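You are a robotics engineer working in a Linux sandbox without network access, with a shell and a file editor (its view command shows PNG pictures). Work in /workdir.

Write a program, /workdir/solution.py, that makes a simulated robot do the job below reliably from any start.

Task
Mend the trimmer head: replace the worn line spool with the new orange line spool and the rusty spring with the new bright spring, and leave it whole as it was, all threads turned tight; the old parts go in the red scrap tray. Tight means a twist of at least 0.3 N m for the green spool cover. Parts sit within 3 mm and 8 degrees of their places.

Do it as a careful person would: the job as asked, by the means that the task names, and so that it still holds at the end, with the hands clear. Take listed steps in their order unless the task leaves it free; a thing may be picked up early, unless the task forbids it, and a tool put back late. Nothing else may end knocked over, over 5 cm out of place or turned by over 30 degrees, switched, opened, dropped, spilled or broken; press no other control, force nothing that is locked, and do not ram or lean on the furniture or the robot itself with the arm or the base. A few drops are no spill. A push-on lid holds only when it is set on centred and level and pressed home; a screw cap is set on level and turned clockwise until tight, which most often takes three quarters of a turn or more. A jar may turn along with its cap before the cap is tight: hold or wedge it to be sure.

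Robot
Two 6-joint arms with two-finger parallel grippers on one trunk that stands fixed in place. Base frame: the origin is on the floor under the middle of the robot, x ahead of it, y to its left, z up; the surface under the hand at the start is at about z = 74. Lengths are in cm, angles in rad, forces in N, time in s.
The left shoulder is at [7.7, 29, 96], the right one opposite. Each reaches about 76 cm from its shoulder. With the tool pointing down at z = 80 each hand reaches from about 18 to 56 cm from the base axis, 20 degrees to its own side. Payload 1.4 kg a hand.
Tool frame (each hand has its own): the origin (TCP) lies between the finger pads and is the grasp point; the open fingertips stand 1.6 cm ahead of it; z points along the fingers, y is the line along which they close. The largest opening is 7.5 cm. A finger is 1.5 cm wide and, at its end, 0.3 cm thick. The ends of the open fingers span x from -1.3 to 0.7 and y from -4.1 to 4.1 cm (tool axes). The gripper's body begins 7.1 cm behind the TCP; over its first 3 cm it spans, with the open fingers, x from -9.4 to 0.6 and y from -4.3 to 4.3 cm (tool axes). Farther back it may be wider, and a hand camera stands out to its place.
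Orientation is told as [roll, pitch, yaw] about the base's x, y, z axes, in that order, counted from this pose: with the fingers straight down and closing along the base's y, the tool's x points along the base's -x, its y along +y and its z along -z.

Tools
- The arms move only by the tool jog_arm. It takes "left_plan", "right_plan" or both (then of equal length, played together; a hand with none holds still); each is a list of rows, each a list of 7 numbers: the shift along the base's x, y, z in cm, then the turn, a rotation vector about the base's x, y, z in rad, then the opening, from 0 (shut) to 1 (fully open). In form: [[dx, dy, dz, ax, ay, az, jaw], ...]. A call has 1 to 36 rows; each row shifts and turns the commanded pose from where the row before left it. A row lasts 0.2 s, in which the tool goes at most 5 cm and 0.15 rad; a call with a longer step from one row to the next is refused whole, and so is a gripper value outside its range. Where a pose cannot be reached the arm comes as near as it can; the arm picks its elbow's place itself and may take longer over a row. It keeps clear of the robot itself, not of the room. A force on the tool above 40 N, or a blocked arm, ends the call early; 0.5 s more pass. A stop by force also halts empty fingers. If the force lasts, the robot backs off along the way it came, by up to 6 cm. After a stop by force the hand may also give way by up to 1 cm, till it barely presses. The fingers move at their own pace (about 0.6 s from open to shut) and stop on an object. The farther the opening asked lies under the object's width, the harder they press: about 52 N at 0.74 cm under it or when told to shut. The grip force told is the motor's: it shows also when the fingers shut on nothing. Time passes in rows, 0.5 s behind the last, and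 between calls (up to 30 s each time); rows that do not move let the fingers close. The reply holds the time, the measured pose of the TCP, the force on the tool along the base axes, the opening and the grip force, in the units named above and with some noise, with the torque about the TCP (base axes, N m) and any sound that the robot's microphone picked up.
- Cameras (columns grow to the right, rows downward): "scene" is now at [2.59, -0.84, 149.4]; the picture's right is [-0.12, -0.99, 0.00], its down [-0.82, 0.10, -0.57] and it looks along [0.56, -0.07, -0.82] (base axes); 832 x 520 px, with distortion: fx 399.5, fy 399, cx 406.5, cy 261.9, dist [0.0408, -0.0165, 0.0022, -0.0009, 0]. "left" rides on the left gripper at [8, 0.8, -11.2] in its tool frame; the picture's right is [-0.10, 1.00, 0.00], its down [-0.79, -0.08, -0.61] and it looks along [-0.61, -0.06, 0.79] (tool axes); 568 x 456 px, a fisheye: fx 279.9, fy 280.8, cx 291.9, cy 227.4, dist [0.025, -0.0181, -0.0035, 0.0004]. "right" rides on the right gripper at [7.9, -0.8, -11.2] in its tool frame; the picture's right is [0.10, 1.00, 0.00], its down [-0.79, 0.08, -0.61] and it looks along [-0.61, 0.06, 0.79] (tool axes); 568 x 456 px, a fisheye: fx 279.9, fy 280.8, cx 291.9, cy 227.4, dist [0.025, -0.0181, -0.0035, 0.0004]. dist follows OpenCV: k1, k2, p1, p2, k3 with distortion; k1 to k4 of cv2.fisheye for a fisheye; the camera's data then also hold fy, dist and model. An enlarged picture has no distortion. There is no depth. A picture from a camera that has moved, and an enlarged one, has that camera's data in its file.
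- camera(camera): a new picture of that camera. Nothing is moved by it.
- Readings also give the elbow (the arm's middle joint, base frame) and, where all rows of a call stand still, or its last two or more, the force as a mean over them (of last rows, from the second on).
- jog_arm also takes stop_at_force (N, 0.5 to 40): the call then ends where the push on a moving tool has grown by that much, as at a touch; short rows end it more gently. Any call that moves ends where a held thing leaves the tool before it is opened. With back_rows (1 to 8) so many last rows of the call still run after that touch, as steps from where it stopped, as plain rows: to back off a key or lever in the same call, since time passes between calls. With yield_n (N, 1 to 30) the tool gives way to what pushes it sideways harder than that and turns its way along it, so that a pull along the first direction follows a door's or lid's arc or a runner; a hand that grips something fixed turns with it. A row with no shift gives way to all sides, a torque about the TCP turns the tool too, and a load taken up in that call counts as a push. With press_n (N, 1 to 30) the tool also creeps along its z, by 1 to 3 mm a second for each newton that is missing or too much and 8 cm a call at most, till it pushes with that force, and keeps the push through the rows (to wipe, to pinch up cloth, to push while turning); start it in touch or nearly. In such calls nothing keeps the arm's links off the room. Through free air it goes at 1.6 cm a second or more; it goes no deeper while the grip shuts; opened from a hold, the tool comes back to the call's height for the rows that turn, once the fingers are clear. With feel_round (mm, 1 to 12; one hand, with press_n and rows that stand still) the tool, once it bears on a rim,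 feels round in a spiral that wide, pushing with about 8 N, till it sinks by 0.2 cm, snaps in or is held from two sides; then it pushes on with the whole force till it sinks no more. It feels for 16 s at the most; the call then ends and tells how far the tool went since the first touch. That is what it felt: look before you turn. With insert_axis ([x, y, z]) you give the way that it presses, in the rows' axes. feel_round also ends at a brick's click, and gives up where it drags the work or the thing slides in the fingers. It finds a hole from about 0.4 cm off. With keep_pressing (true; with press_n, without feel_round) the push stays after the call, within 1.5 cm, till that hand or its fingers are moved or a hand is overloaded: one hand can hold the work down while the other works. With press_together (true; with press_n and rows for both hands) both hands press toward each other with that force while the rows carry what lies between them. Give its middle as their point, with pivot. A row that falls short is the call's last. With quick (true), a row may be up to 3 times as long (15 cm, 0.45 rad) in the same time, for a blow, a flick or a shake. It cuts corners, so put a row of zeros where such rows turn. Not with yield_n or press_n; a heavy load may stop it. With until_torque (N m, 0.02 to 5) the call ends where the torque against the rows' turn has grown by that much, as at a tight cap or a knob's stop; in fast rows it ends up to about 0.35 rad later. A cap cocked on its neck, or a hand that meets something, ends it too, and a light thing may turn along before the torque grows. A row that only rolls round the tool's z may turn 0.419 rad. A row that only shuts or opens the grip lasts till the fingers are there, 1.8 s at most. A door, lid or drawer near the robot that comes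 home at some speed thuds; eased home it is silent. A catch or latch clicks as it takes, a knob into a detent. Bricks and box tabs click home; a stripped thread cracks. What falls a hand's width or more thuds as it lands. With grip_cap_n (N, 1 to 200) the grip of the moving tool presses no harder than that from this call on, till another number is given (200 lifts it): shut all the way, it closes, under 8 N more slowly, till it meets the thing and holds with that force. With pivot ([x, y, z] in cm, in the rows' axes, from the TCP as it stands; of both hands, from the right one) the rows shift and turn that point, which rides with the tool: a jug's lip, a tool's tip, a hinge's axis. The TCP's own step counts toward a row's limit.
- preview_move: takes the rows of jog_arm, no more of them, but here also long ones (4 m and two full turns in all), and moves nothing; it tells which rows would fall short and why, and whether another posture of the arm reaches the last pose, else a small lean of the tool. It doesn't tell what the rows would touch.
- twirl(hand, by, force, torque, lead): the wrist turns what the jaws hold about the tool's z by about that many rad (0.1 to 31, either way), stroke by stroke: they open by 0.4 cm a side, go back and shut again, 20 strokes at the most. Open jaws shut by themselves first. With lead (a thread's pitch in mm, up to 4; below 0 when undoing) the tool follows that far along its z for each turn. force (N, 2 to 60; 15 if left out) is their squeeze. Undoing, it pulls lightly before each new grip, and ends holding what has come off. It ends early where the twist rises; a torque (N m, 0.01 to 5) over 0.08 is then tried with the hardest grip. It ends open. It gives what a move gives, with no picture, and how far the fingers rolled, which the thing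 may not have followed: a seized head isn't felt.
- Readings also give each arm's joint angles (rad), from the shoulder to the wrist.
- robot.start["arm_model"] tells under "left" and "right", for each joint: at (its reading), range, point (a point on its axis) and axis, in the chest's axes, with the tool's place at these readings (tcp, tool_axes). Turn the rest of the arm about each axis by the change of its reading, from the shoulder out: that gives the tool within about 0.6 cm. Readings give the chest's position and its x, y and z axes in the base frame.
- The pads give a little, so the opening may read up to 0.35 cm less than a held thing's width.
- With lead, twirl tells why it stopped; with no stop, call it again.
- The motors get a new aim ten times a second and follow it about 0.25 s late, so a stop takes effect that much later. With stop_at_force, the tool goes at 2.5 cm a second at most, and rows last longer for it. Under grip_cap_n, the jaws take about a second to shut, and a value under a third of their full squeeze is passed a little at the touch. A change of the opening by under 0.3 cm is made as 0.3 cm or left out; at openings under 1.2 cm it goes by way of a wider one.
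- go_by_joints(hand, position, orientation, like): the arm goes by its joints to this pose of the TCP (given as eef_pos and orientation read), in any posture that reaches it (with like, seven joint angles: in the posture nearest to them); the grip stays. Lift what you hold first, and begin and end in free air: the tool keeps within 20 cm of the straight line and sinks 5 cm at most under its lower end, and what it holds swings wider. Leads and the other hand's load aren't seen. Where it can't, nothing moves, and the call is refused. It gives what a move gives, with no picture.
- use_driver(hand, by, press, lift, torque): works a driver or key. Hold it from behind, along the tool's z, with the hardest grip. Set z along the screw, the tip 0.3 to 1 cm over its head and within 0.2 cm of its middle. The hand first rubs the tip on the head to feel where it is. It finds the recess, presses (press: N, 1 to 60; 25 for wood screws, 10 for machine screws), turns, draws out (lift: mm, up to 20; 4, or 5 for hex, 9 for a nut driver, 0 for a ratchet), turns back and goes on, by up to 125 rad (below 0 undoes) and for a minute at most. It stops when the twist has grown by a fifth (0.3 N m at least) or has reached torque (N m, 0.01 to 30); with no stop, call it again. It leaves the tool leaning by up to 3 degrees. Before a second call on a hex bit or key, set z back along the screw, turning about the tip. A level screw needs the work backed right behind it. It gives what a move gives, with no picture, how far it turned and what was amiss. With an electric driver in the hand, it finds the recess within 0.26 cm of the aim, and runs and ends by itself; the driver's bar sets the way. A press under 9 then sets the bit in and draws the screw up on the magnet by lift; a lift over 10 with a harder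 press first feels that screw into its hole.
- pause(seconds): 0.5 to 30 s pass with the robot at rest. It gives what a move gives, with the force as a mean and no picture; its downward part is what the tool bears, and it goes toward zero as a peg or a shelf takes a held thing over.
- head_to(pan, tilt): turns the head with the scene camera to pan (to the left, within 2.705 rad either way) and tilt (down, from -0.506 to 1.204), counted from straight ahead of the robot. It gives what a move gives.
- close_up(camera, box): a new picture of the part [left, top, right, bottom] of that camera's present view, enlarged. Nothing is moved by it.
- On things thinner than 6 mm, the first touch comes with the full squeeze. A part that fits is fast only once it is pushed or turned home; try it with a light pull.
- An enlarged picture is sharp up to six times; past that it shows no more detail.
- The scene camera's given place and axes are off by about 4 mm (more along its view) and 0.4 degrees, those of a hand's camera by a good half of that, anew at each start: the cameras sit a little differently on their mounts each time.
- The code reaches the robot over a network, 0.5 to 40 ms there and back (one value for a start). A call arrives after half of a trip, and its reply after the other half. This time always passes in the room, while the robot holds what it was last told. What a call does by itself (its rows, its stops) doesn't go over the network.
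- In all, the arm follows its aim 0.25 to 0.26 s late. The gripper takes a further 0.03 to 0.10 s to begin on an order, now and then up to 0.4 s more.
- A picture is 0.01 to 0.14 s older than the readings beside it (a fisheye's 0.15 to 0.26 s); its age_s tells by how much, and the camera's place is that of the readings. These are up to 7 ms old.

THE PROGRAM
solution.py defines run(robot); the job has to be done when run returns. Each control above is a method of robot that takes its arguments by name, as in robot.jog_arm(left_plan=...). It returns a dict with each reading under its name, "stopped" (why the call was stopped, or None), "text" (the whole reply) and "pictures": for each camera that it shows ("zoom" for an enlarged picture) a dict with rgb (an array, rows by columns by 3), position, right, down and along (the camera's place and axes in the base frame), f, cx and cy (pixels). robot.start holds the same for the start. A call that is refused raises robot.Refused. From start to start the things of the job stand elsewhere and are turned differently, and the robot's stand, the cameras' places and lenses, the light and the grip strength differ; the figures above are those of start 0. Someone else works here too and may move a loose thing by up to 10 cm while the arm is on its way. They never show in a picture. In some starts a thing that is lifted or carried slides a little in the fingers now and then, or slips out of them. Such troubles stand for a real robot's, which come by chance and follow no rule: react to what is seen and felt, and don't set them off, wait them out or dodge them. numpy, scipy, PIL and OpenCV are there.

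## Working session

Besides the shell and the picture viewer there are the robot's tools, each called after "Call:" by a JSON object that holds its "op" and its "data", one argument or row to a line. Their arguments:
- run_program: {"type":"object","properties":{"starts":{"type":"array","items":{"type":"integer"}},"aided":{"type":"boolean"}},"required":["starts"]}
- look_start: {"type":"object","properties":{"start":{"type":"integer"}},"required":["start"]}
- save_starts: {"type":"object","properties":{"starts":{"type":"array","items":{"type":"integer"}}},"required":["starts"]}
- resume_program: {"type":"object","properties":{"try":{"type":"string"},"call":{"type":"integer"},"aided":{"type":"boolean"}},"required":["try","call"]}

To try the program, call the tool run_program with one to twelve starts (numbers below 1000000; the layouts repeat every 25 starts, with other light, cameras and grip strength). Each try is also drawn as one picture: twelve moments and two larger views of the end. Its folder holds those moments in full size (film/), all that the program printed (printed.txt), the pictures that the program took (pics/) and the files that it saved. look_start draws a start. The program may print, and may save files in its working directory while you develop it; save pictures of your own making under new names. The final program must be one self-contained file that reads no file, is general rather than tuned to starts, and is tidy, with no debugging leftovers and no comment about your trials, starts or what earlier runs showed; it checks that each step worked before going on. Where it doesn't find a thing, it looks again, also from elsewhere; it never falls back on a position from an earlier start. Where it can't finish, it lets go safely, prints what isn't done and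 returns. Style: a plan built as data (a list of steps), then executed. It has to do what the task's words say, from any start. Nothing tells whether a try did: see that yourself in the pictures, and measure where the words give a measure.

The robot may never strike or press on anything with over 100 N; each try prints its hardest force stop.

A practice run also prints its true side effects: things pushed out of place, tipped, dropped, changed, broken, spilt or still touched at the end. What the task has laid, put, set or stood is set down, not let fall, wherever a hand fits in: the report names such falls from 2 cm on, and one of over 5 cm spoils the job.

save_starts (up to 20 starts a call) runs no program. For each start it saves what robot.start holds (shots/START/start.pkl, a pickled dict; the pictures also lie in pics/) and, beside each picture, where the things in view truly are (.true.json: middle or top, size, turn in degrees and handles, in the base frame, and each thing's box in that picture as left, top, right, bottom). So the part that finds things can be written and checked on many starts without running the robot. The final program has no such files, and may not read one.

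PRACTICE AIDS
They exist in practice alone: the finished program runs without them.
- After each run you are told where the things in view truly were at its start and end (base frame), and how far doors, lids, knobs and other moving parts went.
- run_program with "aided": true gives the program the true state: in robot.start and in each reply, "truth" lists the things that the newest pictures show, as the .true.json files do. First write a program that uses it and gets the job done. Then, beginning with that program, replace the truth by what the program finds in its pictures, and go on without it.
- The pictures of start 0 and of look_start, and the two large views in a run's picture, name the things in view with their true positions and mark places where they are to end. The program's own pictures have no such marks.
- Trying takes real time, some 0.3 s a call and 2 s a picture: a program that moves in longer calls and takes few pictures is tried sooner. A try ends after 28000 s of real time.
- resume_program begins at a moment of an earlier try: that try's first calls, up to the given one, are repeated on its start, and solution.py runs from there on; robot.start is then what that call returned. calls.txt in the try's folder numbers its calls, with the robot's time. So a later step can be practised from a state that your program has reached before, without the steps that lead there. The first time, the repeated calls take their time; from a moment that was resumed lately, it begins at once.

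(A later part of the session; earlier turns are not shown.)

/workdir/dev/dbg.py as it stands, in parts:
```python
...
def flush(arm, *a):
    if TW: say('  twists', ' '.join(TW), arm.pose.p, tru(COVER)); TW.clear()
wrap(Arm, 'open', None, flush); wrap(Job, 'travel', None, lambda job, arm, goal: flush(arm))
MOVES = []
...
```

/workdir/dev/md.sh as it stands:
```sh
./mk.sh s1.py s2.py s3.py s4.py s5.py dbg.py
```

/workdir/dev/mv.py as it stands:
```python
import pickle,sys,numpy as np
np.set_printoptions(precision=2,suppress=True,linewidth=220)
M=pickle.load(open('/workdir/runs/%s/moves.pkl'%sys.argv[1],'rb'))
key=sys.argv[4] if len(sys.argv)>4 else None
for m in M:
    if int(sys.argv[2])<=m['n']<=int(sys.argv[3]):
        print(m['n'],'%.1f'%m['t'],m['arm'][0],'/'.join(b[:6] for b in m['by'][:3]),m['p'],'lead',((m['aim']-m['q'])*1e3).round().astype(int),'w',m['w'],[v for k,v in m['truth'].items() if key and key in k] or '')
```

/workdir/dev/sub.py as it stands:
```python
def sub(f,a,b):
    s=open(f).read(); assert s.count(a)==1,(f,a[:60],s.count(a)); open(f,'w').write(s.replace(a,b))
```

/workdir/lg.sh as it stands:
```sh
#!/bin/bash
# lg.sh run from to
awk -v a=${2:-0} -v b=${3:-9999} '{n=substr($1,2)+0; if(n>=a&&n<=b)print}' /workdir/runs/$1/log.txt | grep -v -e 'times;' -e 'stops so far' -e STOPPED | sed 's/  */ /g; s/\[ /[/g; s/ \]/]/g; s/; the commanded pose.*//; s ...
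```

```bash
cd /workdir/dev && python3 - <<'E'
from sub import sub
sub('dbg.py',"lambda job, arm, goal: flush(arm)","lambda job, arm, goal, **k: flush(arm)")
E
./md.sh; python3 -m pyflakes /workdir/solution.py 2>&1 | head
```

```text
python3.13: No module named pyflakes
```

Call:
{"op": "run_program", "data": {
  "starts": [0,14],
  "aided": true
}}

```text
start 0: the program ran to its end; ended at 861 s after 561 calls; force stops 0; side effects: none; picture: runs/028_start0/film.png
truly, at the start (base frame, cm): bright spring middle [48.6, 27.4, 75.4], turned 79.0 degrees; orange line spool middle [62.1, 15.1, 76.9], turned 174.0 degrees; green spool cover middle [51.0, 3.0, 80.2], turned -90.0 degrees; worn line spool middle [51.0, 3.0, 80.1], turned -90.0 degrees; trimmer scrap top [54.5, -35.0, 74.4], turned -90.0 degrees; red scrap tray middle [54.5, -35.0, 75.5], turned -90.0 degrees
truly, at the end (base frame, cm): orange line spool middle [51.0, 3.0, 80.1], turned 158.0 degrees; green spool cover middle [51.0, 3.0, 80.2], turned -39.0 degrees; worn line spool middle [53.9, -32.2, 77.3], turned -129.0 degrees; rusty spring middle [56.8, -40.1, 75.8], turned -138.0 degrees; trimmer scrap top [54.5, -35.0, 74.4], turned -90.0 degrees; red scrap tray middle [54.5, -35.0, 75.5], turned -90.0 degrees
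[543] real 782s, cpu 51s, pics 95

start 14: the program ran to its end; ended at 839 s after 546 calls; force stops 0; side effects: none; picture: runs/028_start14/film.png
truly, at the start (base frame, cm): bright spring middle [36.0, 5.4, 75.4], turned -64.0 degrees; orange line spool middle [55.1, 3.8, 76.9], turned -108.0 degrees; green spool cover middle [51.0, -17.0, 80.2], turned -90.0 degrees; worn line spool middle [51.0, -17.0, 80.1], turned -90.0 degrees; trimmer scrap top [54.5, -55.0, 74.4], turned -90.0 degrees; red scrap tray middle [54.5, -55.0, 75.5], turned -90.0 degrees
truly, at the end (base frame, cm): bright spring middle [51.0, -17.0, 78.6], turned -98.0 degrees; orange line spool middle [50.9, -17.0, 80.1], turned -129.0 degrees; green spool cover middle [51.0, -17.0, 80.2], turned -30.0 degrees; worn line spool middle [53.7, -51.7, 77.3], turned -132.0 degrees; rusty spring middle [53.0, -60.0, 75.8], turned -138.0 degrees; trimmer scrap top [54.5, -55.0, 74.4], turned -90.0 degrees; red scrap tray middle [54.5, -55.0, 75.5], turned -90.0 degrees
[527] real 765s, cpu 55s, pics 94
```

```bash
cd /workdir; ./lg.sh 028_start0 | grep -v -e 'fit#' -e SEEN | cut -c1-150 | head -120
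```

```text
[19 14s] Done: find the head, the tray and the new parts
[33 33s] span 59.99999999999999
[40 43s] settle [-0.11 0.15 -0.15] 0.6 -> [-0.09 0.1 -0.07] 0.4 in 3
[41 45s] grip [51.18 3.24 81.64] 5.08 ([51.0, 3.0, 80.2], -90.0, 0)
[48 60s] slid, short by [-0.04 0. -1.35]
[48 60s] twists 0.40 0.19 0.17 0.20 0.20 0.20 [50.59 2.77 81.89] ([51.0, 3.0, 80.3], 29.0, 0)
[61 79s] settle [-0.33 0.14 -0.03] 0.8 -> [0.03 0.03 -0.06] 0.1 in 5
[62 81s] grip [51.19 3.58 81.73] 5.11 ([51.0, 3.0, 80.3], 29.0, 0)
[69 96s] slid, short by [-0.05 -0.04 -1.33]
[69 96s] twists 0.12 0.17 0.16 0.17 0.17 0.20 [50.46 2.69 81.93] ([51.0, 3.0, 80.4], 147.0, 0)
[78 112s] settle [-0.1 0.11 -0.14] 0.5 -> [-0.04 0.09 -0.11] 0.4 in 1
[79 114s] grip [51.18 3.48 81.71] 5.11 ([51.0, 3.0, 80.4], 146.0, 0)
[86 129s] slid, short by [-0.02 -0.01 -1.33]
[86 129s] twists 0.17 0.17 0.18 0.18 0.19 0.18 [50.45 2.67 82.01] ([51.0, 3.0, 80.5], -95.0, 0)
[95 144s] settle [-0.15 0.07 -0.12] 0.5 -> [0.07 0.02 -0.09] 0.2 in 1
[96 146s] grip [51.22 3.47 81.84] 5.08 ([51.0, 3.0, 80.5], -95.0, 0)
[103 162s] slid, short by [-0.03 0.01 -1.3]
[103 162s] twists 0.15 0.19 0.17 0.20 0.19 0.17 [50.46 2.64 82.15] ([51.0, 3.0, 80.6], 23.0, 0)
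[116 180s] settle [-0.29 -0.11 -0.17] 0.6 -> [0.11 0.04 -0.08] 0.3 in 5
[117 182s] grip [51.11 3.48 81.91] 5.08 ([51.0, 3.0, 80.6], 23.0, 0)
[124 198s] slid, short by [-0.04 0. -1.34]
[124 198s] twists 0.17 0.14 0.17 0.18 0.18 0.17 [50.39 2.7 82.22] ([51.0, 3.0, 80.7], 140.0, 0)
[135 215s] settle [-0.22 0.09 -0.14] 0.7 -> [-0.12 0.08 -0.09] 0.6 in 3
[136 217s] grip [51.24 3.27 82.06] 5.04 ([51.0, 3.0, 80.7], 139.0, 0)
[143 232s] slid, short by [-0.06 0.05 -1.35]
[143 232s] twists 0.18 0.16 0.18 0.19 0.19 0.19 [50.56 2.72 82.3] ([51.0, 3.0, 80.8], -102.0, 0)
[155 250s] settle [-0.25 0.11 -0.17] 0.6 -> [-0.02 -0.05 -0.17] 0.2 in 4
[156 252s] grip [51.08 3.34 82.08] 5.0 ([51.0, 3.0, 80.8], -103.0, 0)
[162 266s] slid, short by [-0.03 -0.02 -0.43]
[163 269s] twists 0.08 0.09 0.11 0.10 0.10 [50.17 3.33 85.84] ([50.5, 3.3, 84.4], -3.0, 1)
[168 278s] hold [-0.16 0.02 3.16] lean 23.7 5.0
[172 282s] settle [-0.43 0.39 -0.56] 1.1 -> [-0.09 0.01 -0.24] 0.3 in 1
[172 282s] slide from [36.9 3.01 76.28] ([37.0, 2.9, 76.5], -53.0, 1) w 5.0
[173 284s] slid, short by [0.03 0.22 0.48] [37.03 3.23 75.2] ([37.1, 3.0, 75.6], -53.0, 0) w 5.0
[173 284s] release [37.03 3.23 75.2] ([37.1, 3.0, 75.6], -53.0, 0) w 5.0
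[181 299s] Done: unscrew the cover and set it aside
[191 303s] LEG worn spool tray right lean 23.0 open 6.0 [51.04 3.25 76.92] 0 [53.61 -31.64 74.12] 0 z [0.31 0.23 -0.92] [0.39 -0.01 -0.92]
[203 329s] settle [-0.25 -0.05 -0.81] 0.9 -> [-0.04 0.03 0.18] 0.3 in 2
[204 331s] grip [50.93 3.2 82.24] 3.25 ([51.1, 2.9, 80.1], -91.0, 0)
[210 344s] hold [-0.17 0.15 5.33] lean 23.8 3.25
[214 348s] settle [-0.3 0.12 -0.46] 0.8 -> [0. -0.06 -0.26] 0.2 in 1
[214 348s] slide from [54.19 -33.17 77.25] ([53.8, -32.1, 77.8], -129.0, 1) w 3.25
[215 351s] slid, short by [0.04 0.21 0.82] [54.24 -32.9 76.53] ([53.9, -32.2, 77.3], -129.0, 0) w 3.25
[215 351s] release [54.24 -32.9 76.53] ([53.9, -32.2, 77.3], -129.0, 0) w 3.25
[223 363s] Done: put the worn spool in the scrap tray
[233 367s] LEG rusty spring tray right lean 20.0 open 3.6 [51.12 3.17 76.92] 0 [56.47 -39.67 74.12] 0 z [0.28 0.2 -0.94] [0.34 -0.06 -0.94]
[243 386s] settle [-0.39 -0.06 -0.52] 1.1 -> [0.05 -0.04 -0.18] 0.1 in 2
[244 388s] grip [50.99 3.17 79.13] 1.78 ([51.1, 2.9, 78.6], -91.0, 0)
[250 401s] hold [-0.27 0.16 1.94] lean 20.6 1.78
[253 405s] settle [0.02 0.07 0.] 0.3 -> [0.02 0.07 0.] 0.3 in 0
[253 405s] slide from [56.88 -41.03 76.26] ([56.8, -40.0, 76.8], -138.0, 1) w 1.78
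[254 408s] slid, short by [0.06 0.04 0.72] [56.92 -41.06 75.18] ([56.8, -40.1, 75.8], -138.0, 0) w 1.78
[254 408s] release [56.92 -41.06 75.18] ([56.8, -40.1, 75.8], -138.0, 0) w 1.78
[262 421s] Done: put the rusty spring in the scrap tray
[270 426s] LEG bright spring head left lean 20.0 open 3.6 [48.81 27.75 73.72] 0 [51.1 3.2 76.92] 0 z [0.34 -0.02 -0.94] [0.29 -0.17 -0.94]
[279 442s] settle [-0.4 0.2 -0.27] 0.7 -> [0.01 0. -0.09] 0.2 in 1
[280 444s] grip [48.26 27.29 75.76] 1.78 ([48.6, 27.4, 75.4], 79.0, 0)
[287 456s] hold [-0.31 0.03 2.28] lean 19.6 1.78
[292 463s] settle [-0.05 0.13 -0.04] 0.2 -> [0.06 -0.03 0.02] 0.3 in 4
[296 465s] hold [-0.25 -0. 2.22] lean 19.7 1.78
[297 466s] settle [-0.06 -0.1 -0.03] 0.3 -> [0.02 -0.02 0.02] 0.1 in 1
[297 466s] slide from [51.12 3.18 80.74] ([50.9, 2.9, 81.0], 50.0, 1) w 1.78
[298 470s] slid, short by [-0.01 0.05 0.23] [51.08 3.26 78.15] ([50.9, 3.0, 78.6], 50.0, 1) w 1.78
[298 470s] release [51.08 3.26 78.15] ([50.9, 3.0, 78.6], 50.0, 1) w 1.78
[305 484s] Done: set the bright spring on its post
[313 488s] LEG orange spool head left lean 26.0 open 6.0 [62.28 15.38 73.72] 0 [51.1 3.2 76.92] 0 z [0.42 -0.11 -0.9] [0.38 -0.22 -0.9]
[323 505s] settle [-0.07 0.18 -0.17] 0.4 -> [-0.08 0.02 -0.14] 0.2 in 1
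[324 508s] grip [61.78 15.23 78.54] 3.29 ([62.1, 15.1, 76.9], 174.0, 0)
[332 520s] hold [-0.33 0.03 5.01] lean 26.4 3.29
[337 526s] settle [-0.27 0.21 -0.1] 0.7 -> [0.09 -0.05 0.04] 0.3 in 4
[341 529s] hold [-0.34 0.01 4.98] lean 26.9 3.29
[342 530s] settle [0.19 -0.04 0.22] 0.2 -> [0.05 -0.01 0.03] 0.3 in 1
[342 530s] slide from [51.14 3.2 83.14] ([51.1, 3.0, 83.4], 158.0, 0) w 3.29
[343 534s] slid, short by [-0.06 0.1 0.42] [51.02 3.31 79.83] ([50.9, 3.0, 80.1], 158.0, 0) w 3.29
[343 534s] release [51.02 3.31 79.83] ([50.9, 3.0, 80.1], 158.0, 0) w 3.29
[350 547s] Done: set the orange spool over the spring
[357 557s] LEG spool cover head left lean 20.0 open 7.5 [37.19 3.18 73.72] 0 [51.1 3.2 78.92] 0 z [0.26 -0.22 -0.94] [0.29 -0.17 -0.94]
[366 578s] settle [-0.17 0.12 -0.13] 0.6 -> [-0.02 0.08 -0.1] 0.3 in 1
[367 580s] grip [36.98 3.54 77.05] 4.97 ([37.2, 3.0, 75.6], -54.0, 0)
[374 592s] hold [-0.3 -0. 3.25] lean 19.4 4.97
[380 600s] settle [-0.21 0.09 -0.23] 0.3 -> [-0.1 0.06 -0.09] 0.2 in 5
[384 602s] hold [-0.32 0.01 3.24] lean 19.2 4.97
[387 605s] settle [-0.1 -0.01 -0.13] 0.4 -> [-0.08 0.03 -0.09] 0.3 in 3
[387 605s] slide from [51.02 3.23 83.63] ([51.0, 3.0, 83.8], -44.0, 1) w 4.97
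[388 609s] slid, short by [-0.17 -0.18 0.39] [50.93 3.02 80.51] ([51.0, 3.0, 80.8], -44.0, 0) w 4.97
[388 609s] release [50.93 3.02 80.51] ([51.0, 3.0, 80.8], -44.0, 0) w 4.97
[399 631s] span 59.99999999999999
[403 638s] settle [0.02 0.03 0.2] 0.4 -> [0.02 0.03 0.2] 0.4 in 0
[404 640s] grip [50.85 3.07 82.18] 4.97 ([51.0, 3.0, 80.8], -44.0, 0)
[414 657s] twists 0.15 0.14 0.15 0.16 0.15 0.16 0.14 0.17 0.16 0.19 [51.49 3.79 82.04] ([51.0, 3.0, 80.7], -164.0, 0)
[423 672s] settle [-0.66 0.43 -0.08] 1.8 -> [0.02 -0.03 -0.14] 0.1 in 1
[424 674s] grip [51.01 3.12 82.04] 4.97 ([51.0, 3.0, 80.7], -164.0, 0)
[434 692s] twists 0.12 0.12 0.15 0.20 0.14 0.17 0.18 0.12 0.19 0.14 [51.48 3.71 81.89] ([51.0, 3.0, 80.6], 76.0, 0)
[444 708s] settle [-0.14 0.07 -0.17] 0.4 -> [-0.1 0.04 -0.12] 0.2 in 2
[445 710s] grip [51.01 3.11 81.96] 4.97 ([51.0, 3.0, 80.6], 76.0, 0)
[455 727s] twists 0.13 0.16 0.17 0.15 0.13 0.18 0.15 0.17 0.18 0.13 [51.51 3.63 81.78] ([51.0, 3.0, 80.5], -45.0, 0)
[465 743s] settle [-0.15 0.04 -0.16] 0.7 -> [-0.1 0.03 -0.1] 0.4 in 2
[466 745s] grip [51.02 3.13 81.86] 4.97 ([51.0, 3.0, 80.5], -45.0, 0)
[476 762s] twists 0.18 0.19 0.15 0.17 0.16 0.16 0.16 0.19 0.15 0.14 [51.52 3.68 81.65] ([51.0, 3.0, 80.4], -165.0, 0)
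[488 780s] settle [-0.42 0.23 -0.15] 1.2 -> [-0.11 0.07 -0.05] 0.3 in 4
[489 782s] grip [50.79 3.04 81.81] 4.97 ([51.0, 3.0, 80.4], -165.0, 0)
[499 799s] twists 0.15 0.18 0.21 0.19 0.18 0.14 0.15 0.19 0.14 0.13 [51.51 3.87 81.59] ([51.0, 3.0, 80.3], 75.0, 0)
[511 817s] settle [-0.19 0.32 -0.17] 0.5 -> [-0.02 0.09 -0.04] 0.2 in 4
[512 819s] grip [50.85 3.11 81.73] 4.97 ([51.0, 3.0, 80.3], 75.0, 0)
[525 840s] twists 0.15 0.17 0.15 0.17 0.22 0.19 0.15 0.29 0.37 0.41 0.49 0.57 0.69 [51.49 3.87 81.48] ([51.0, 3.0, 80.2], -39.0, 0)
[531 846s] Done: set the cover on and screw it tight
[543 860s] Done: take the hands away and look the work over
[543 860s] real 782s, cpu 51s, pics 95
```

View /workdir/runs/028_start0/film.png

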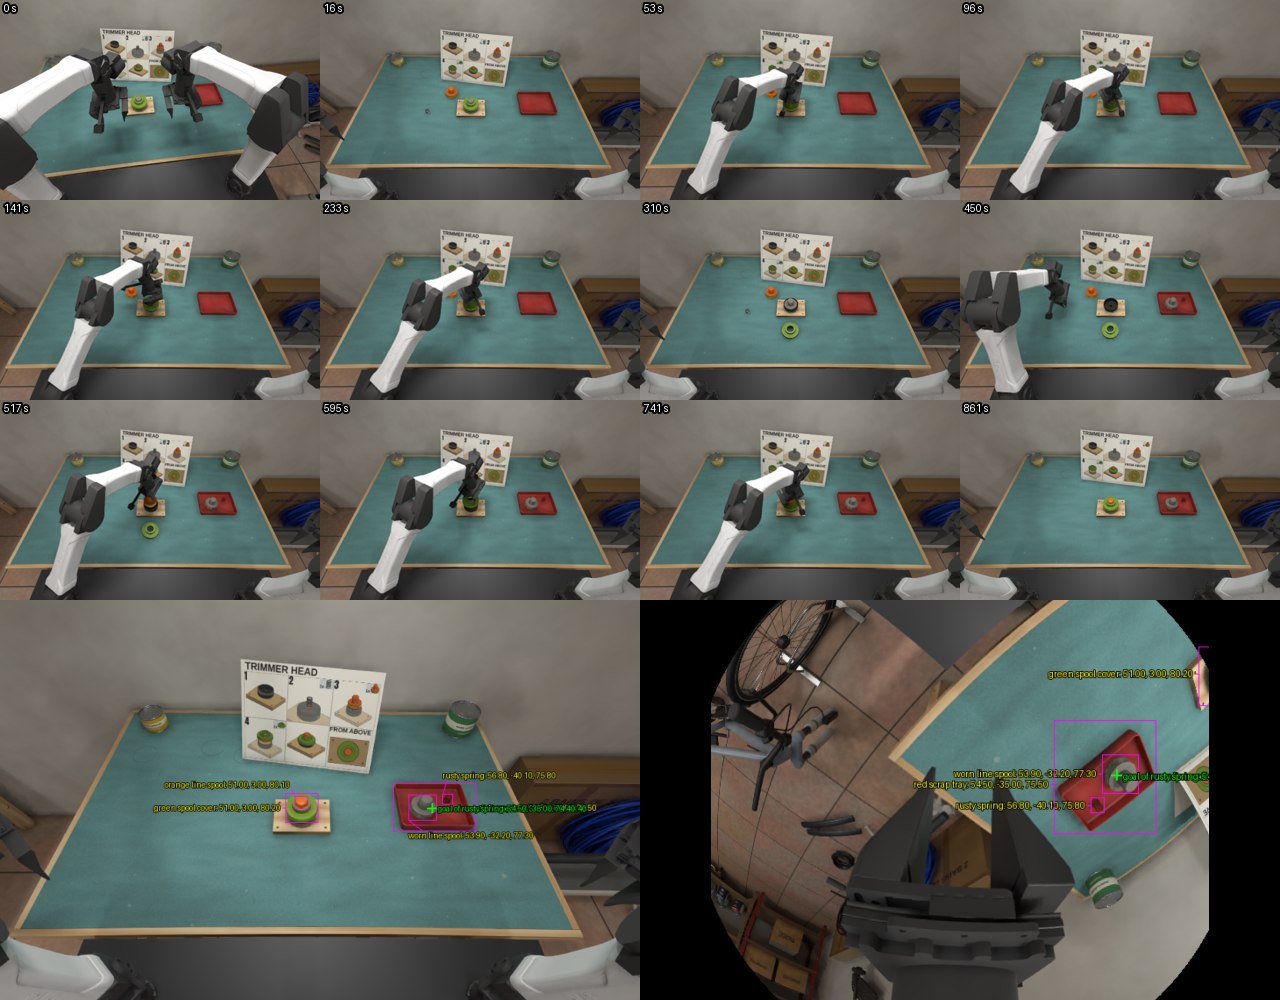

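Call:
{"op": "run_program", "data": {
  "starts": [16,17,18,19,20,21,22,23,24,29,39,50],
  "aided": true
}}

```text
start 16: the program ran to its end; ended at 881 s after 573 calls; force stops 0; side effects: none; picture: runs/029_start16/film.png
truly, at the start (base frame, cm): bright spring middle [43.5, 30.2, 75.4], turned -138.0 degrees; orange line spool middle [54.2, 24.1, 76.9], turned -134.0 degrees; green spool cover middle [51.0, 3.0, 80.2], turned -90.0 degrees; worn line spool middle [51.0, 3.0, 80.1], turned -90.0 degrees; trimmer scrap top [54.5, -35.0, 74.4], turned -90.0 degrees; red scrap tray middle [54.5, -35.0, 75.5], turned -90.0 degrees
truly, at the end (base frame, cm): orange line spool middle [51.0, 2.9, 80.1], turned -158.0 degrees; green spool cover middle [51.0, 3.0, 80.2], turned -41.0 degrees; worn line spool middle [53.5, -32.1, 77.3], turned -127.0 degrees; rusty spring middle [56.6, -39.9, 75.8], turned -137.0 degrees; trimmer scrap top [54.5, -35.0, 74.4], turned -90.0 degrees; red scrap tray middle [54.5, -35.0, 75.5], turned -90.0 degrees
[554] real 794s, cpu 44s, pics 96

start 17: the program ran to its end; ended at 849 s after 571 calls; force stops 0; side effects: none; picture: runs/029_start17/film.png
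truly, at the start (base frame, cm): bright spring middle [53.4, 25.0, 75.4], turned -172.0 degrees; orange line spool middle [51.0, 32.8, 76.9], turned 85.0 degrees; green spool cover middle [51.0, 13.0, 80.2], turned -90.0 degrees; worn line spool middle [51.0, 13.0, 80.1], turned -90.0 degrees; trimmer scrap top [54.5, -25.0, 74.4], turned -90.0 degrees; red scrap tray middle [54.5, -25.0, 75.5], turned -90.0 degrees
truly, at the end (base frame, cm): bright spring middle [50.9, 13.0, 78.6], turned 173.0 degrees; orange line spool middle [50.9, 13.0, 80.1], turned 50.0 degrees; green spool cover middle [51.0, 13.0, 80.2], turned -168.0 degrees; worn line spool middle [54.1, -22.4, 77.3], turned -125.0 degrees; rusty spring middle [57.3, -30.3, 75.8], turned -133.0 degrees; trimmer scrap top [54.5, -25.0, 74.4], turned -90.0 degrees
[543] real 789s, cpu 61s, pics 100

start 18: the program ran to its end; ended at 822 s after 550 calls; force stops 0; side effects: none; picture: runs/029_start18/film.png
truly, at the start (base frame, cm): bright spring middle [50.1, 35.9, 75.4], turned -150.0 degrees; orange line spool middle [44.4, 25.3, 76.9], turned -135.0 degrees; green spool cover middle [51.0, 13.0, 80.2], turned -90.0 degrees; worn line spool middle [51.0, 13.0, 80.1], turned -90.0 degrees; trimmer scrap top [54.5, -25.0, 74.4], turned -90.0 degrees; red scrap tray middle [54.5, -25.0, 75.5], turned -90.0 degrees
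truly, at the end (base frame, cm): bright spring middle [50.9, 13.0, 78.6], turned -179.0 degrees; orange line spool middle [50.9, 13.0, 80.1], turned -148.0 degrees; green spool cover middle [51.0, 13.0, 80.2], turned -26.0 degrees; worn line spool middle [53.9, -22.3, 77.3], turned -125.0 degrees; rusty spring middle [57.0, -30.2, 75.8], turned -135.0 degrees; trimmer scrap top [54.5, -25.0, 74.4], turned -90.0 degrees
[521] real 766s, cpu 50s, pics 95

start 19: the program ran to its end; ended at 822 s after 549 calls; force stops 0; side effects: none; picture: runs/029_start19/film.png
truly, at the start (base frame, cm): bright spring middle [43.9, 24.4, 75.4], turned 166.0 degrees; orange line spool middle [56.3, 20.9, 76.9], turned 18.0 degrees; green spool cover middle [51.0, -7.0, 80.2], turned -90.0 degrees; worn line spool middle [51.0, -7.0, 80.1], turned -90.0 degrees; trimmer scrap top [54.5, -45.0, 74.4], turned -90.0 degrees; red scrap tray middle [54.5, -45.0, 75.5], turned -90.0 degrees
truly, at the end (base frame, cm): bright spring middle [50.9, -7.0, 78.6], turned 134.0 degrees; orange line spool middle [50.9, -7.1, 80.1], turned -11.0 degrees; green spool cover middle [51.0, -7.0, 80.2], turned -168.0 degrees; worn line spool middle [53.8, -42.3, 77.3], turned -131.0 degrees; rusty spring middle [57.0, -50.2, 75.8], turned -137.0 degrees; trimmer scrap top [54.5, -45.0, 74.4], turned -90.0 degrees; red scrap tray middle [54.5, -45.0, 75.5], turned -90.0 degrees
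[528] real 768s, cpu 45s, pics 93

start 20: the program ran to its end; ended at 842 s after 564 calls; force stops 0; side effects: none; picture: runs/029_start20/film.png
truly, at the start (base frame, cm): bright spring middle [37.2, 5.5, 75.4], turned -166.0 degrees; orange line spool middle [51.5, 3.7, 76.9], turned 150.0 degrees; green spool cover middle [51.0, -12.0, 80.2], turned -90.0 degrees; worn line spool middle [51.0, -12.0, 80.1], turned -90.0 degrees; trimmer scrap top [54.5, -50.0, 74.4], turned -90.0 degrees; red scrap tray middle [54.5, -50.0, 75.5], turned -90.0 degrees
truly, at the end (base frame, cm): bright spring middle [50.9, -12.0, 78.6], turned 167.0 degrees; orange line spool middle [50.9, -12.0, 80.1], turned 134.0 degrees; green spool cover middle [51.0, -12.0, 80.2], turned -146.0 degrees; worn line spool middle [53.8, -46.8, 77.3], turned -130.0 degrees; rusty spring middle [52.5, -54.9, 75.8], turned -134.0 degrees; trimmer scrap top [54.5, -50.0, 74.4], turned -90.0 degrees; red scrap tray middle [54.5, -50.0, 75.5], turned -90.0 degrees
[547] real 784s, cpu 44s, pics 92

start 21: the program ran to its end; ended at 874 s after 588 calls; force stops 0; side effects: none; picture: runs/029_start21/film.png
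truly, at the start (base frame, cm): bright spring middle [50.4, 14.4, 75.4], turned 32.0 degrees; orange line spool middle [58.9, 30.5, 76.9], turned -64.0 degrees; green spool cover middle [51.0, 3.0, 80.2], turned -90.0 degrees; worn line spool middle [51.0, 3.0, 80.1], turned -90.0 degrees; trimmer scrap top [54.5, -35.0, 74.4], turned -90.0 degrees
truly, at the end (base frame, cm): bright spring middle [50.9, 3.0, 78.6], turned 35.0 degrees; orange line spool middle [51.0, 3.0, 80.1], turned -96.0 degrees; green spool cover middle [51.0, 3.0, 80.2], turned -112.0 degrees; worn line spool middle [54.1, -31.9, 77.3], turned -129.0 degrees; rusty spring middle [56.9, -39.9, 75.8], turned -147.0 degrees; trimmer scrap top [54.5, -35.0, 74.4], turned -90.0 degrees; red scrap tray middle [54.5, -35.0, 75.5], turned -90.0 degrees
[568] real 822s, cpu 46s, pics 98

start 22: the program ran to its end; ended at 851 s after 566 calls; force stops 0; side effects: none; picture: runs/029_start22/film.png
truly, at the start (base frame, cm): bright spring middle [39.6, 15.9, 75.4], turned 36.0 degrees; orange line spool middle [66.9, 26.8, 76.9], turned 40.0 degrees; green spool cover middle [51.0, 13.0, 80.2], turned -90.0 degrees; worn line spool middle [51.0, 13.0, 80.1], turned -90.0 degrees; trimmer scrap top [54.5, -25.0, 74.4], turned -90.0 degrees; red scrap tray middle [54.5, -25.0, 75.5], turned -90.0 degrees
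truly, at the end (base frame, cm): bright spring middle [51.0, 13.0, 78.6], turned 38.0 degrees; orange line spool middle [50.9, 13.0, 80.1], turned 20.0 degrees; green spool cover middle [51.0, 13.0, 80.2], turned -151.0 degrees; worn line spool middle [54.2, -21.9, 77.3], turned -125.0 degrees; rusty spring middle [53.6, -30.2, 75.8], turned -134.0 degrees; trimmer scrap top [54.5, -25.0, 74.4], turned -90.0 degrees
[160] Trouble in "put the worn spool in the scrap tray": the right arm's move ended early: stopped in row 7 (right hand): the held thing left the tool; the commanded pose is now the measured one
[528] real 803s, cpu 66s, pics 102

start 23: the program ran to its end; ended at 817 s after 538 calls; force stops 0; side effects: none; picture: runs/029_start23/film.png
truly, at the start (base frame, cm): bright spring middle [53.2, 39.0, 75.4], turned -111.0 degrees; orange line spool middle [57.1, 23.3, 76.9], turned 153.0 degrees; green spool cover middle [51.0, -7.0, 80.2], turned -90.0 degrees; worn line spool middle [51.0, -7.0, 80.1], turned -90.0 degrees; trimmer scrap top [54.5, -45.0, 74.4], turned -90.0 degrees
truly, at the end (base frame, cm): bright spring middle [50.9, -7.0, 78.6], turned -161.0 degrees; orange line spool middle [50.9, -7.0, 80.1], turned 122.0 degrees; green spool cover middle [51.0, -7.0, 80.2], turned -13.0 degrees; worn line spool middle [53.9, -41.9, 77.3], turned -129.0 degrees; rusty spring middle [56.7, -50.2, 75.8], turned -140.0 degrees; trimmer scrap top [54.5, -45.0, 74.4], turned -90.0 degrees; red scrap tray middle [54.5, -45.0, 75.5], turned -90.0 degrees
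[518] real 768s, cpu 48s, pics 94

start 24: the program ran to its end; ended at 890 s after 573 calls; force stops 0; side effects: none; picture: runs/029_start24/film.png
truly, at the start (base frame, cm): bright spring middle [43.4, 11.3, 75.4], turned 124.0 degrees; orange line spool middle [53.2, 20.9, 76.9], turned -60.0 degrees; green spool cover middle [51.0, -7.0, 80.2], turned -90.0 degrees; worn line spool middle [51.0, -7.0, 80.1], turned -90.0 degrees; trimmer scrap top [54.5, -45.0, 74.4], turned -90.0 degrees
truly, at the end (base frame, cm): bright spring middle [50.9, -7.0, 78.6], turned 99.0 degrees; orange line spool middle [51.0, -7.1, 80.1], turned -86.0 degrees; green spool cover middle [51.0, -7.0, 80.2], turned -16.0 degrees; worn line spool middle [53.8, -42.2, 77.3], turned -129.0 degrees; rusty spring middle [56.4, -49.8, 75.8], turned -136.0 degrees; trimmer scrap top [54.5, -45.0, 74.4], turned -90.0 degrees; red scrap tray middle [54.5, -45.0, 75.5], turned -90.0 degrees
[358] Trouble in "set the cover on and screw it tight": the right arm's move ended early: stopped in row 11 (right hand): the held thing left the tool; the commanded pose is now the measured one
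[551] real 816s, cpu 50s, pics 99

start 29: the program ran to its end; ended at 809 s after 541 calls; force stops 0; side effects: none; picture: runs/029_start29/film.png
truly, at the start (base frame, cm): bright spring middle [50.2, 47.2, 75.4], turned 24.0 degrees; orange line spool middle [40.1, 18.5, 76.9], turned -143.0 degrees; green spool cover middle [51.0, 13.0, 80.2], turned -90.0 degrees; worn line spool middle [51.0, 13.0, 80.1], turned -90.0 degrees; trimmer scrap top [54.5, -25.0, 74.4], turned -90.0 degrees; red scrap tray middle [54.5, -25.0, 75.5], turned -90.0 degrees
truly, at the end (base frame, cm): orange line spool middle [51.1, 13.0, 80.1], turned -144.0 degrees; green spool cover middle [51.0, 13.0, 80.2], turned -151.0 degrees; worn line spool middle [54.0, -22.3, 77.3], turned -124.0 degrees; rusty spring middle [57.0, -30.5, 75.8], turned -133.0 degrees; trimmer scrap top [54.5, -25.0, 74.4], turned -90.0 degrees
[513] real 757s, cpu 50s, pics 93

start 39: the program ran to its end; ended at 824 s after 535 calls; force stops 0; side effects: none; picture: runs/029_start39/film.png
truly, at the start (base frame, cm): bright spring middle [36.0, 5.4, 75.4], turned -64.0 degrees; orange line spool middle [55.1, 3.8, 76.9], turned -108.0 degrees; green spool cover middle [51.0, -17.0, 80.2], turned -90.0 degrees; worn line spool middle [51.0, -17.0, 80.1], turned -90.0 degrees; trimmer scrap top [54.5, -55.0, 74.4], turned -90.0 degrees; red scrap tray middle [54.5, -55.0, 75.5], turned -90.0 degrees; leaflet middle [75.1, -37.4, 87.3], turned -84.0 degrees
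truly, at the end (base frame, cm): bright spring middle [51.0, -17.1, 78.6], turned -95.0 degrees; orange line spool middle [51.0, -17.1, 80.1], turned -127.0 degrees; green spool cover middle [51.0, -17.0, 80.2], turned -26.0 degrees; worn line spool middle [53.7, -51.8, 77.3], turned -130.0 degrees; rusty spring middle [52.8, -59.8, 75.8], turned -136.0 degrees; trimmer scrap top [54.5, -55.0, 74.4], turned -90.0 degrees; red scrap tray middle [54.5, -55.0, 75.5], turned -90.0 degrees
[518] real 779s, cpu 44s, pics 93

start 50: the program ran to its end; ended at 899 s after 601 calls; force stops 0; side effects: none; picture: runs/029_start50/film.png
truly, at the start (base frame, cm): bright spring middle [48.6, 27.5, 75.4], turned 79.0 degrees; orange line spool middle [62.1, 15.1, 76.9], turned 174.0 degrees; green spool cover middle [51.0, 3.0, 80.2], turned -90.0 degrees; worn line spool middle [51.0, 3.0, 80.1], turned -90.0 degrees; trimmer scrap top [54.5, -35.0, 74.4], turned -90.0 degrees
truly, at the end (base frame, cm): orange line spool middle [51.0, 3.0, 80.1], turned 162.0 degrees; green spool cover middle [51.0, 3.0, 80.2], turned -109.0 degrees; worn line spool middle [54.0, -32.2, 77.3], turned -128.0 degrees; rusty spring middle [56.7, -39.8, 75.8], turned -137.0 degrees; trimmer scrap top [54.5, -35.0, 74.4], turned -90.0 degrees; red scrap tray middle [54.5, -35.0, 75.5], turned -90.0 degrees
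[582] real 824s, cpu 44s, pics 96
```

```bash
cd /workdir; mkdir -p dev/v2 && cp dev/s?.py dev/dbg.py dev/v2/; ./lg.sh 029_start22 150 185 | cut -c1-260; grep -h STOP runs/029_start2[24]/log.txt | cut -c1-400; python3 dev/mv.py 029_start22 157 166 worn; echo; ./lg.sh 029_start24 352 385 | grep -v 'fit#' ; python3 dev/mv.py 029_start24 355 364 cover
```

```text
[153 261s] fit#32 H board m0.56 [50.8 13.45 74.85] d [0.18 0.45 0.7] ax [0. -0.] 
[156 264s] fit#33 H board m0.54 [50.57 13.03 74.17] d [-0.04 0.03 0.01] ax [-0. -0.1] 
[157 267s] settle [0.04 -0.04 0.1] 0.2 -> [0.04 -0.04 0.1] 0.2 in 0
[158 269s] grip [50.23 12.68 81.23] 3.3 ([50.9, 13.0, 80.1], -90.0, 0)
[160 276s] EXTRA ['stopped in row 7 (right hand): the held thing left the tool
[160 276s] STOP stopped in row 7 (right hand): the held thing left the tool, the comma 7.48 0.0 {'bright s': ([39.6, 15.9, 75.4], 0), 'orange l': ([66.9, 26.8, 76.9], 0),
[160 276s] Trouble in "put the worn spool in the scrap tray": the right arm's move ended early: stopped in row 7 (right hand): the held thing left the tool
[170 290s] fit#34 S scrap tray m0.89 [54.81 -25.4 73.75] d [0.65 -0.35 -1.01] ax [1.2 0.2] 
[170 290s] SEEN scrap tray [54.12 -25.06 74.76] 0 
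[171 290s] fit#35 S worn spool m0.58 [50.62 12.92 79.52] d [0.4 0.59 0.18] ax [-0.2 0.] ([51.1, 12.9, 80.1], -91.0, 0)
[171 290s] fit#35 S worn spool m0.59 [50.65 12.93 79.48] d [0.43 0.6 0.13] ax [-0.2 -0.] ([51.1, 12.9, 80.1], -91.0, 0)
[171 290s] fit#35 S worn spool m0.25 [50.84 12.74 79.94] d [0.64 0.06 0.46] ax [-0.5 -17.2] ([51.1, 12.9, 80.1], -91.0, 0)
[171 290s] fit#35 S worn spool m0.56 [50.43 12.87 79.77] d [1.26 -0.07 0.16] ax [-0.1 -0.1] ([51.1, 12.9, 80.1], -91.0, 0)
[171 290s] fit#35 S worn spool m0.25 [51.44 13.61 79.67] d [0.42 1.32 0.43] ax [15.7 23.5] ([51.1, 12.9, 80.1], -91.0, 0)
[171 290s] fit#35 S worn spool m0.34 [50.8 13.24 79.82] d [0.06 0.92 0.32] ax [-10.9 12.] ([51.1, 12.9, 80.1], -91.0, 0)
[171 290s] fit#35 S worn spool m0.40 [50.47 12.88 79.62] d [0.5 0.25 0.34] ax [-26.3 -6.] ([51.1, 12.9, 80.1], -91.0, 0)
[171 290s] fit#35 S worn spool m0.29 [49.99 12.2 79.65] d [0.18 -0.41 -0.] ax [-8.4 -41.3] ([51.1, 12.9, 80.1], -91.0, 0)
[171 290s] fit#35 S worn spool m0.41 [50.09 12.84 79.2] d [-0.78 0.82 -0.79] ax [-34.2 -6.] ([51.1, 12.9, 80.1], -91.0, 0)
[171 290s] fit#35 S worn spool m0.38 [50.36 11.88 79.13] d [0.21 -0.25 0.11] ax [-34.8 -37.] ([51.1, 12.9, 80.1], -91.0, 0)
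[171 290s] fit#35 S worn spool m0.31 [50.87 11.88 78.98] d [0.81 -0.51 0.63] ax [46.3 -27.3] ([51.1, 12.9, 80.1], -91.0, 0)
[171 290s] fit#35 S worn spool m0.29 [51.04 13.33 80.3] d [0.82 1.01 0.69] ax [49.5 28.5] ([51.1, 12.9, 80.1], -91.0, 0)
[171 290s] fit#35 S worn spool m0.26 [50.03 13.07 79.21] d [-0.21 0.76 0.17] ax [0.1 57.] ([51.1, 12.9, 80.1], -91.0, 0)
[171 290s] fit#35 S worn spool m0.28 [49.04 12.9 78.67] d [-1.2 0.57 -0.54] ax [-57.2 0.] ([51.1, 12.9, 80.1], -91.0, 0)
[171 290s] fit#35 S worn spool m0.35 [49.29 12.07 78.62] d [-0.94 -0.26 -0.78] ax [-49.6 -28.7] ([51.1, 12.9, 80.1], -91.0, 0)
[171 290s] fit#35 S worn spool m0.29 [50.04 12.25 79.37] d [-0.32 -0.15 -0.04] ax [35.8 -31.7] ([51.1, 12.9, 80.1], -91.0, 0)
[171 290s] fit#35 S worn spool m0.29 [51.22 12.42 80.41] d [0.59 -0.02 0.24] ax [54.9 2.2] ([51.1, 12.9, 80.1], -91.0, 0)
[171 290s] fit#35 S worn spool m0.29 [50.33 13.84 80.09] d [-0.2 1.14 -0.39] ax [39.1 40.5] ([51.1, 12.9, 80.1], -91.0, 0)
[171 290s] fit#35 S worn spool m0.27 [50.53 13.55 79.85] d [0.34 0.94 0.02] ax [-0.8 52.4] ([51.1, 12.9, 80.1], -91.0, 0)
[171 290s] fit#35 S worn spool m0.49 [50.32 12.85 79.05] d [0.01 0.48 -0.3] ax [1.5 0.9] ([51.1, 12.9, 80.1], -91.0, 0)
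[171 290s] SEEN worn spool [50.74 12.96 79.35] 0 ([51.1, 12.9, 80.1], -91.0, 0)
[172 290s] fit#36 S spool cover m0.80 [33.73 5.81 75.02] d [-0.04 -0.02 0.16] ax [-1. 0.2] ([34.2, 5.7, 75.6], -177.0, 0)
[172 290s] SEEN spool cover [33.8 5.82 74.86] 0 ([34.2, 5.7, 75.6], -177.0, 0)
[173 290s] fit#37 S orange spool m0.89 [66.57 26.84 76.11] d [0.04 0.02 -0.04] ax [-0.3 -0.2] ([66.9, 26.8, 76.9], 40.0, 0)
[173 290s] SEEN orange spool [66.53 26.82 76.15] 0 ([66.9, 26.8, 76.9], 40.0, 0)
[174 290s] fit#38 S bright sprin m0.38 [39.25 15.96 74.6] d [0.02 0.02 -0.06] ax [0.4 -0.1] ([39.6, 15.9, 75.4], 36.0, 0)
[174 290s] SEEN bright spring [39.22 15.95 74.66] 0 ([39.6, 15.9, 75.4], 36.0, 0)
[175 290s] LEG worn spool tray right lean 38.0 open 6.0 [50.74 12.96 76.46] 0 [53.14 -22.06 73.66] 0 z [0.44 0.43 -0.79] [0.61 0.1 -0.79]
[180 312s] fit#40 H board m0.50 [50.84 12.7 74.11] d [0.23 -0.3 -0.05] ax [0. 0.] 
[183 316s] fit#41 H board m0.59 [50.6 13.03 74.18] d [-0.01 0.03 0.02] ax [0. 0.] 
[160 276s]   STOP stopped in row 7 (right hand): the held thing left the tool, the comma 7.48 0.0 {'bright s': ([39.6, 15.9, 75.4], 0), 'orange l': ([66.9, 26.8, 76.9], 0), 'green sp': ([34.2, 5.7, 75.6], 0), 'worn lin': ([51.1, 12.9, 80.1], 0), 'red scra': ([54.5, -25.0, 75.5], 0)}
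[358 569s]   STOP stopped in row 11 (right hand): the held thing left the tool, the comm 6.01 0.0 {'bright s': ([50.9, -7.0, 78.6], 0), 'orange l': ([51.0, -7.1, 80.1], 0), 'green sp': ([35.7, -5.6, 75.6], 0), 'worn lin': ([53.8, -42.2, 77.3], 0), 'rusty sp': ([56.4, -49.8, 75.8], 0), 'red scra': ([54.5, -45.0, 75.5], 0)}
157 266.9 r follow/slide/go [50.29 12.72 81.48] lead [ 10  29  17 -16  13  16] w 5.99 [([50.9, 13.0, 80.1], -90.0, 0)]
158 269.2 r shut/pick/bring [50.23 12.68 81.23] lead [  9  28   9 -10  11  16] w 3.3 [([50.9, 13.0, 80.1], -90.0, 0)]
159 272.7 r follow/slide/go [50.35 12.6  82.97] lead [  9 -39 -43  51   5  10] w 3.3 [([50.9, 12.9, 81.6], -90.0, 0)]
161 276.7 l let_go/carry_/run [ 19.97  46.74 100.21] lead [-1 -2  1  1  2 -1] w 7.48 [([51.1, 12.9, 80.1], -91.0, 0)]
163 278.4 r let_go/carry_/run [50.21 12.36 85.21] lead [0 0 0 0 0 0] w 0.0 [([51.1, 12.9, 80.1], -91.0, 0)]
165 280.0 r open/let_go/carry_ [50.24 12.32 85.21] lead [ 1  0  0  0  1 -1] w 0.0 [([51.1, 12.9, 80.1], -91.0, 0)]
166 281.2 r open/let_go/carry_ [50.25 12.31 85.21] lead [ 0  0  0  0 -1 -1] w 1.99 [([51.1, 12.9, 80.1], -91.0, 0)]

[356 564s] settle [-0.27 -0.17 -0.08] 1.0 -> [-0.03 -0.01 -0.04] 0.3 in 1
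[357 566s] grip [36.87 -6.26 76.95] 4.95 ([35.9, -5.6, 75.6], -7.0, 0)
[358 569s] EXTRA ['stopped in row 11 (right hand): the held thing left the tool
[358 569s] STOP stopped in row 11 (right hand): the held thing left the tool, the comm 6.01 0.0 {'bright s': ([50.9, -7.0, 78.6], 0), 'orange l': ([51.0, -7.1, 80.1], 0),
[358 569s] Trouble in "set the cover on and screw it tight": the right arm's move ended early: stopped in row 11 (right hand): the held thing left the tool
[368 584s] SEEN spool cover [36.65 -5.69 75.11] 0 ([35.7, -5.6, 75.6], -7.0, 0)
[369 584s] SEEN orange spool [51.96 -7.14 79.6] 0 ([51.0, -7.1, 80.1], -86.0, 0)
[370 584s] LEG spool cover head right lean 20.0 open 7.5 [36.65 -5.69 73.51] 0 [51.97 -7.06 78.71] 0 z [0.27 0.21 -0.94] [0.31 0.15 -0.94]
[381 606s] settle [-0.33 -0.24 -0.07] 0.7 -> [0.06 -0.03 -0.08] 0.3 in 2
[382 608s] grip [36.89 -6.06 76.94] 4.95 ([35.9, -5.4, 75.6], -7.0, 0)
355 563.0 r follow/slide/go [36.44 -6.57 76.91] lead [ -6  22  23 -33   8 -12] w 7.48 [([35.9, -5.8, 75.6], -7.0, 0)]
356 564.0 r settle/pick/bring [36.68 -6.41 76.95] lead [ -7  16  17 -27   5 -14] w 7.48 [([36.0, -5.8, 75.6], -7.0, 0)]
357 565.7 r shut/pick/bring [36.87 -6.26 76.95] lead [ -7  16  15 -14   5 -14] w 4.95 [([35.9, -5.6, 75.6], -7.0, 0)]
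359 570.5 l let_go/carry_/run [20.19 46.98 99.71] lead [-1  1  0 -1 -2  1] w 6.01 [([35.7, -5.6, 75.6], -7.0, 0)]
361 572.2 r let_go/carry_/run [36.79 -6.31 79.67] lead [0 0 0 0 0 0] w 0.0 [([35.7, -5.6, 75.6], -7.0, 0)]
363 573.9 r open/let_go/carry_ [36.75 -6.27 79.67] lead [-1  0  0  0  0 -1] w 0.0 [([35.7, -5.6, 75.6], -7.0, 0)]
364 575.0 r open/let_go/carry_ [36.75 -6.27 79.67] lead [-1  0  0  0  0 -1] w 2.0 [([35.7, -5.6, 75.6], -7.0, 0)]
```

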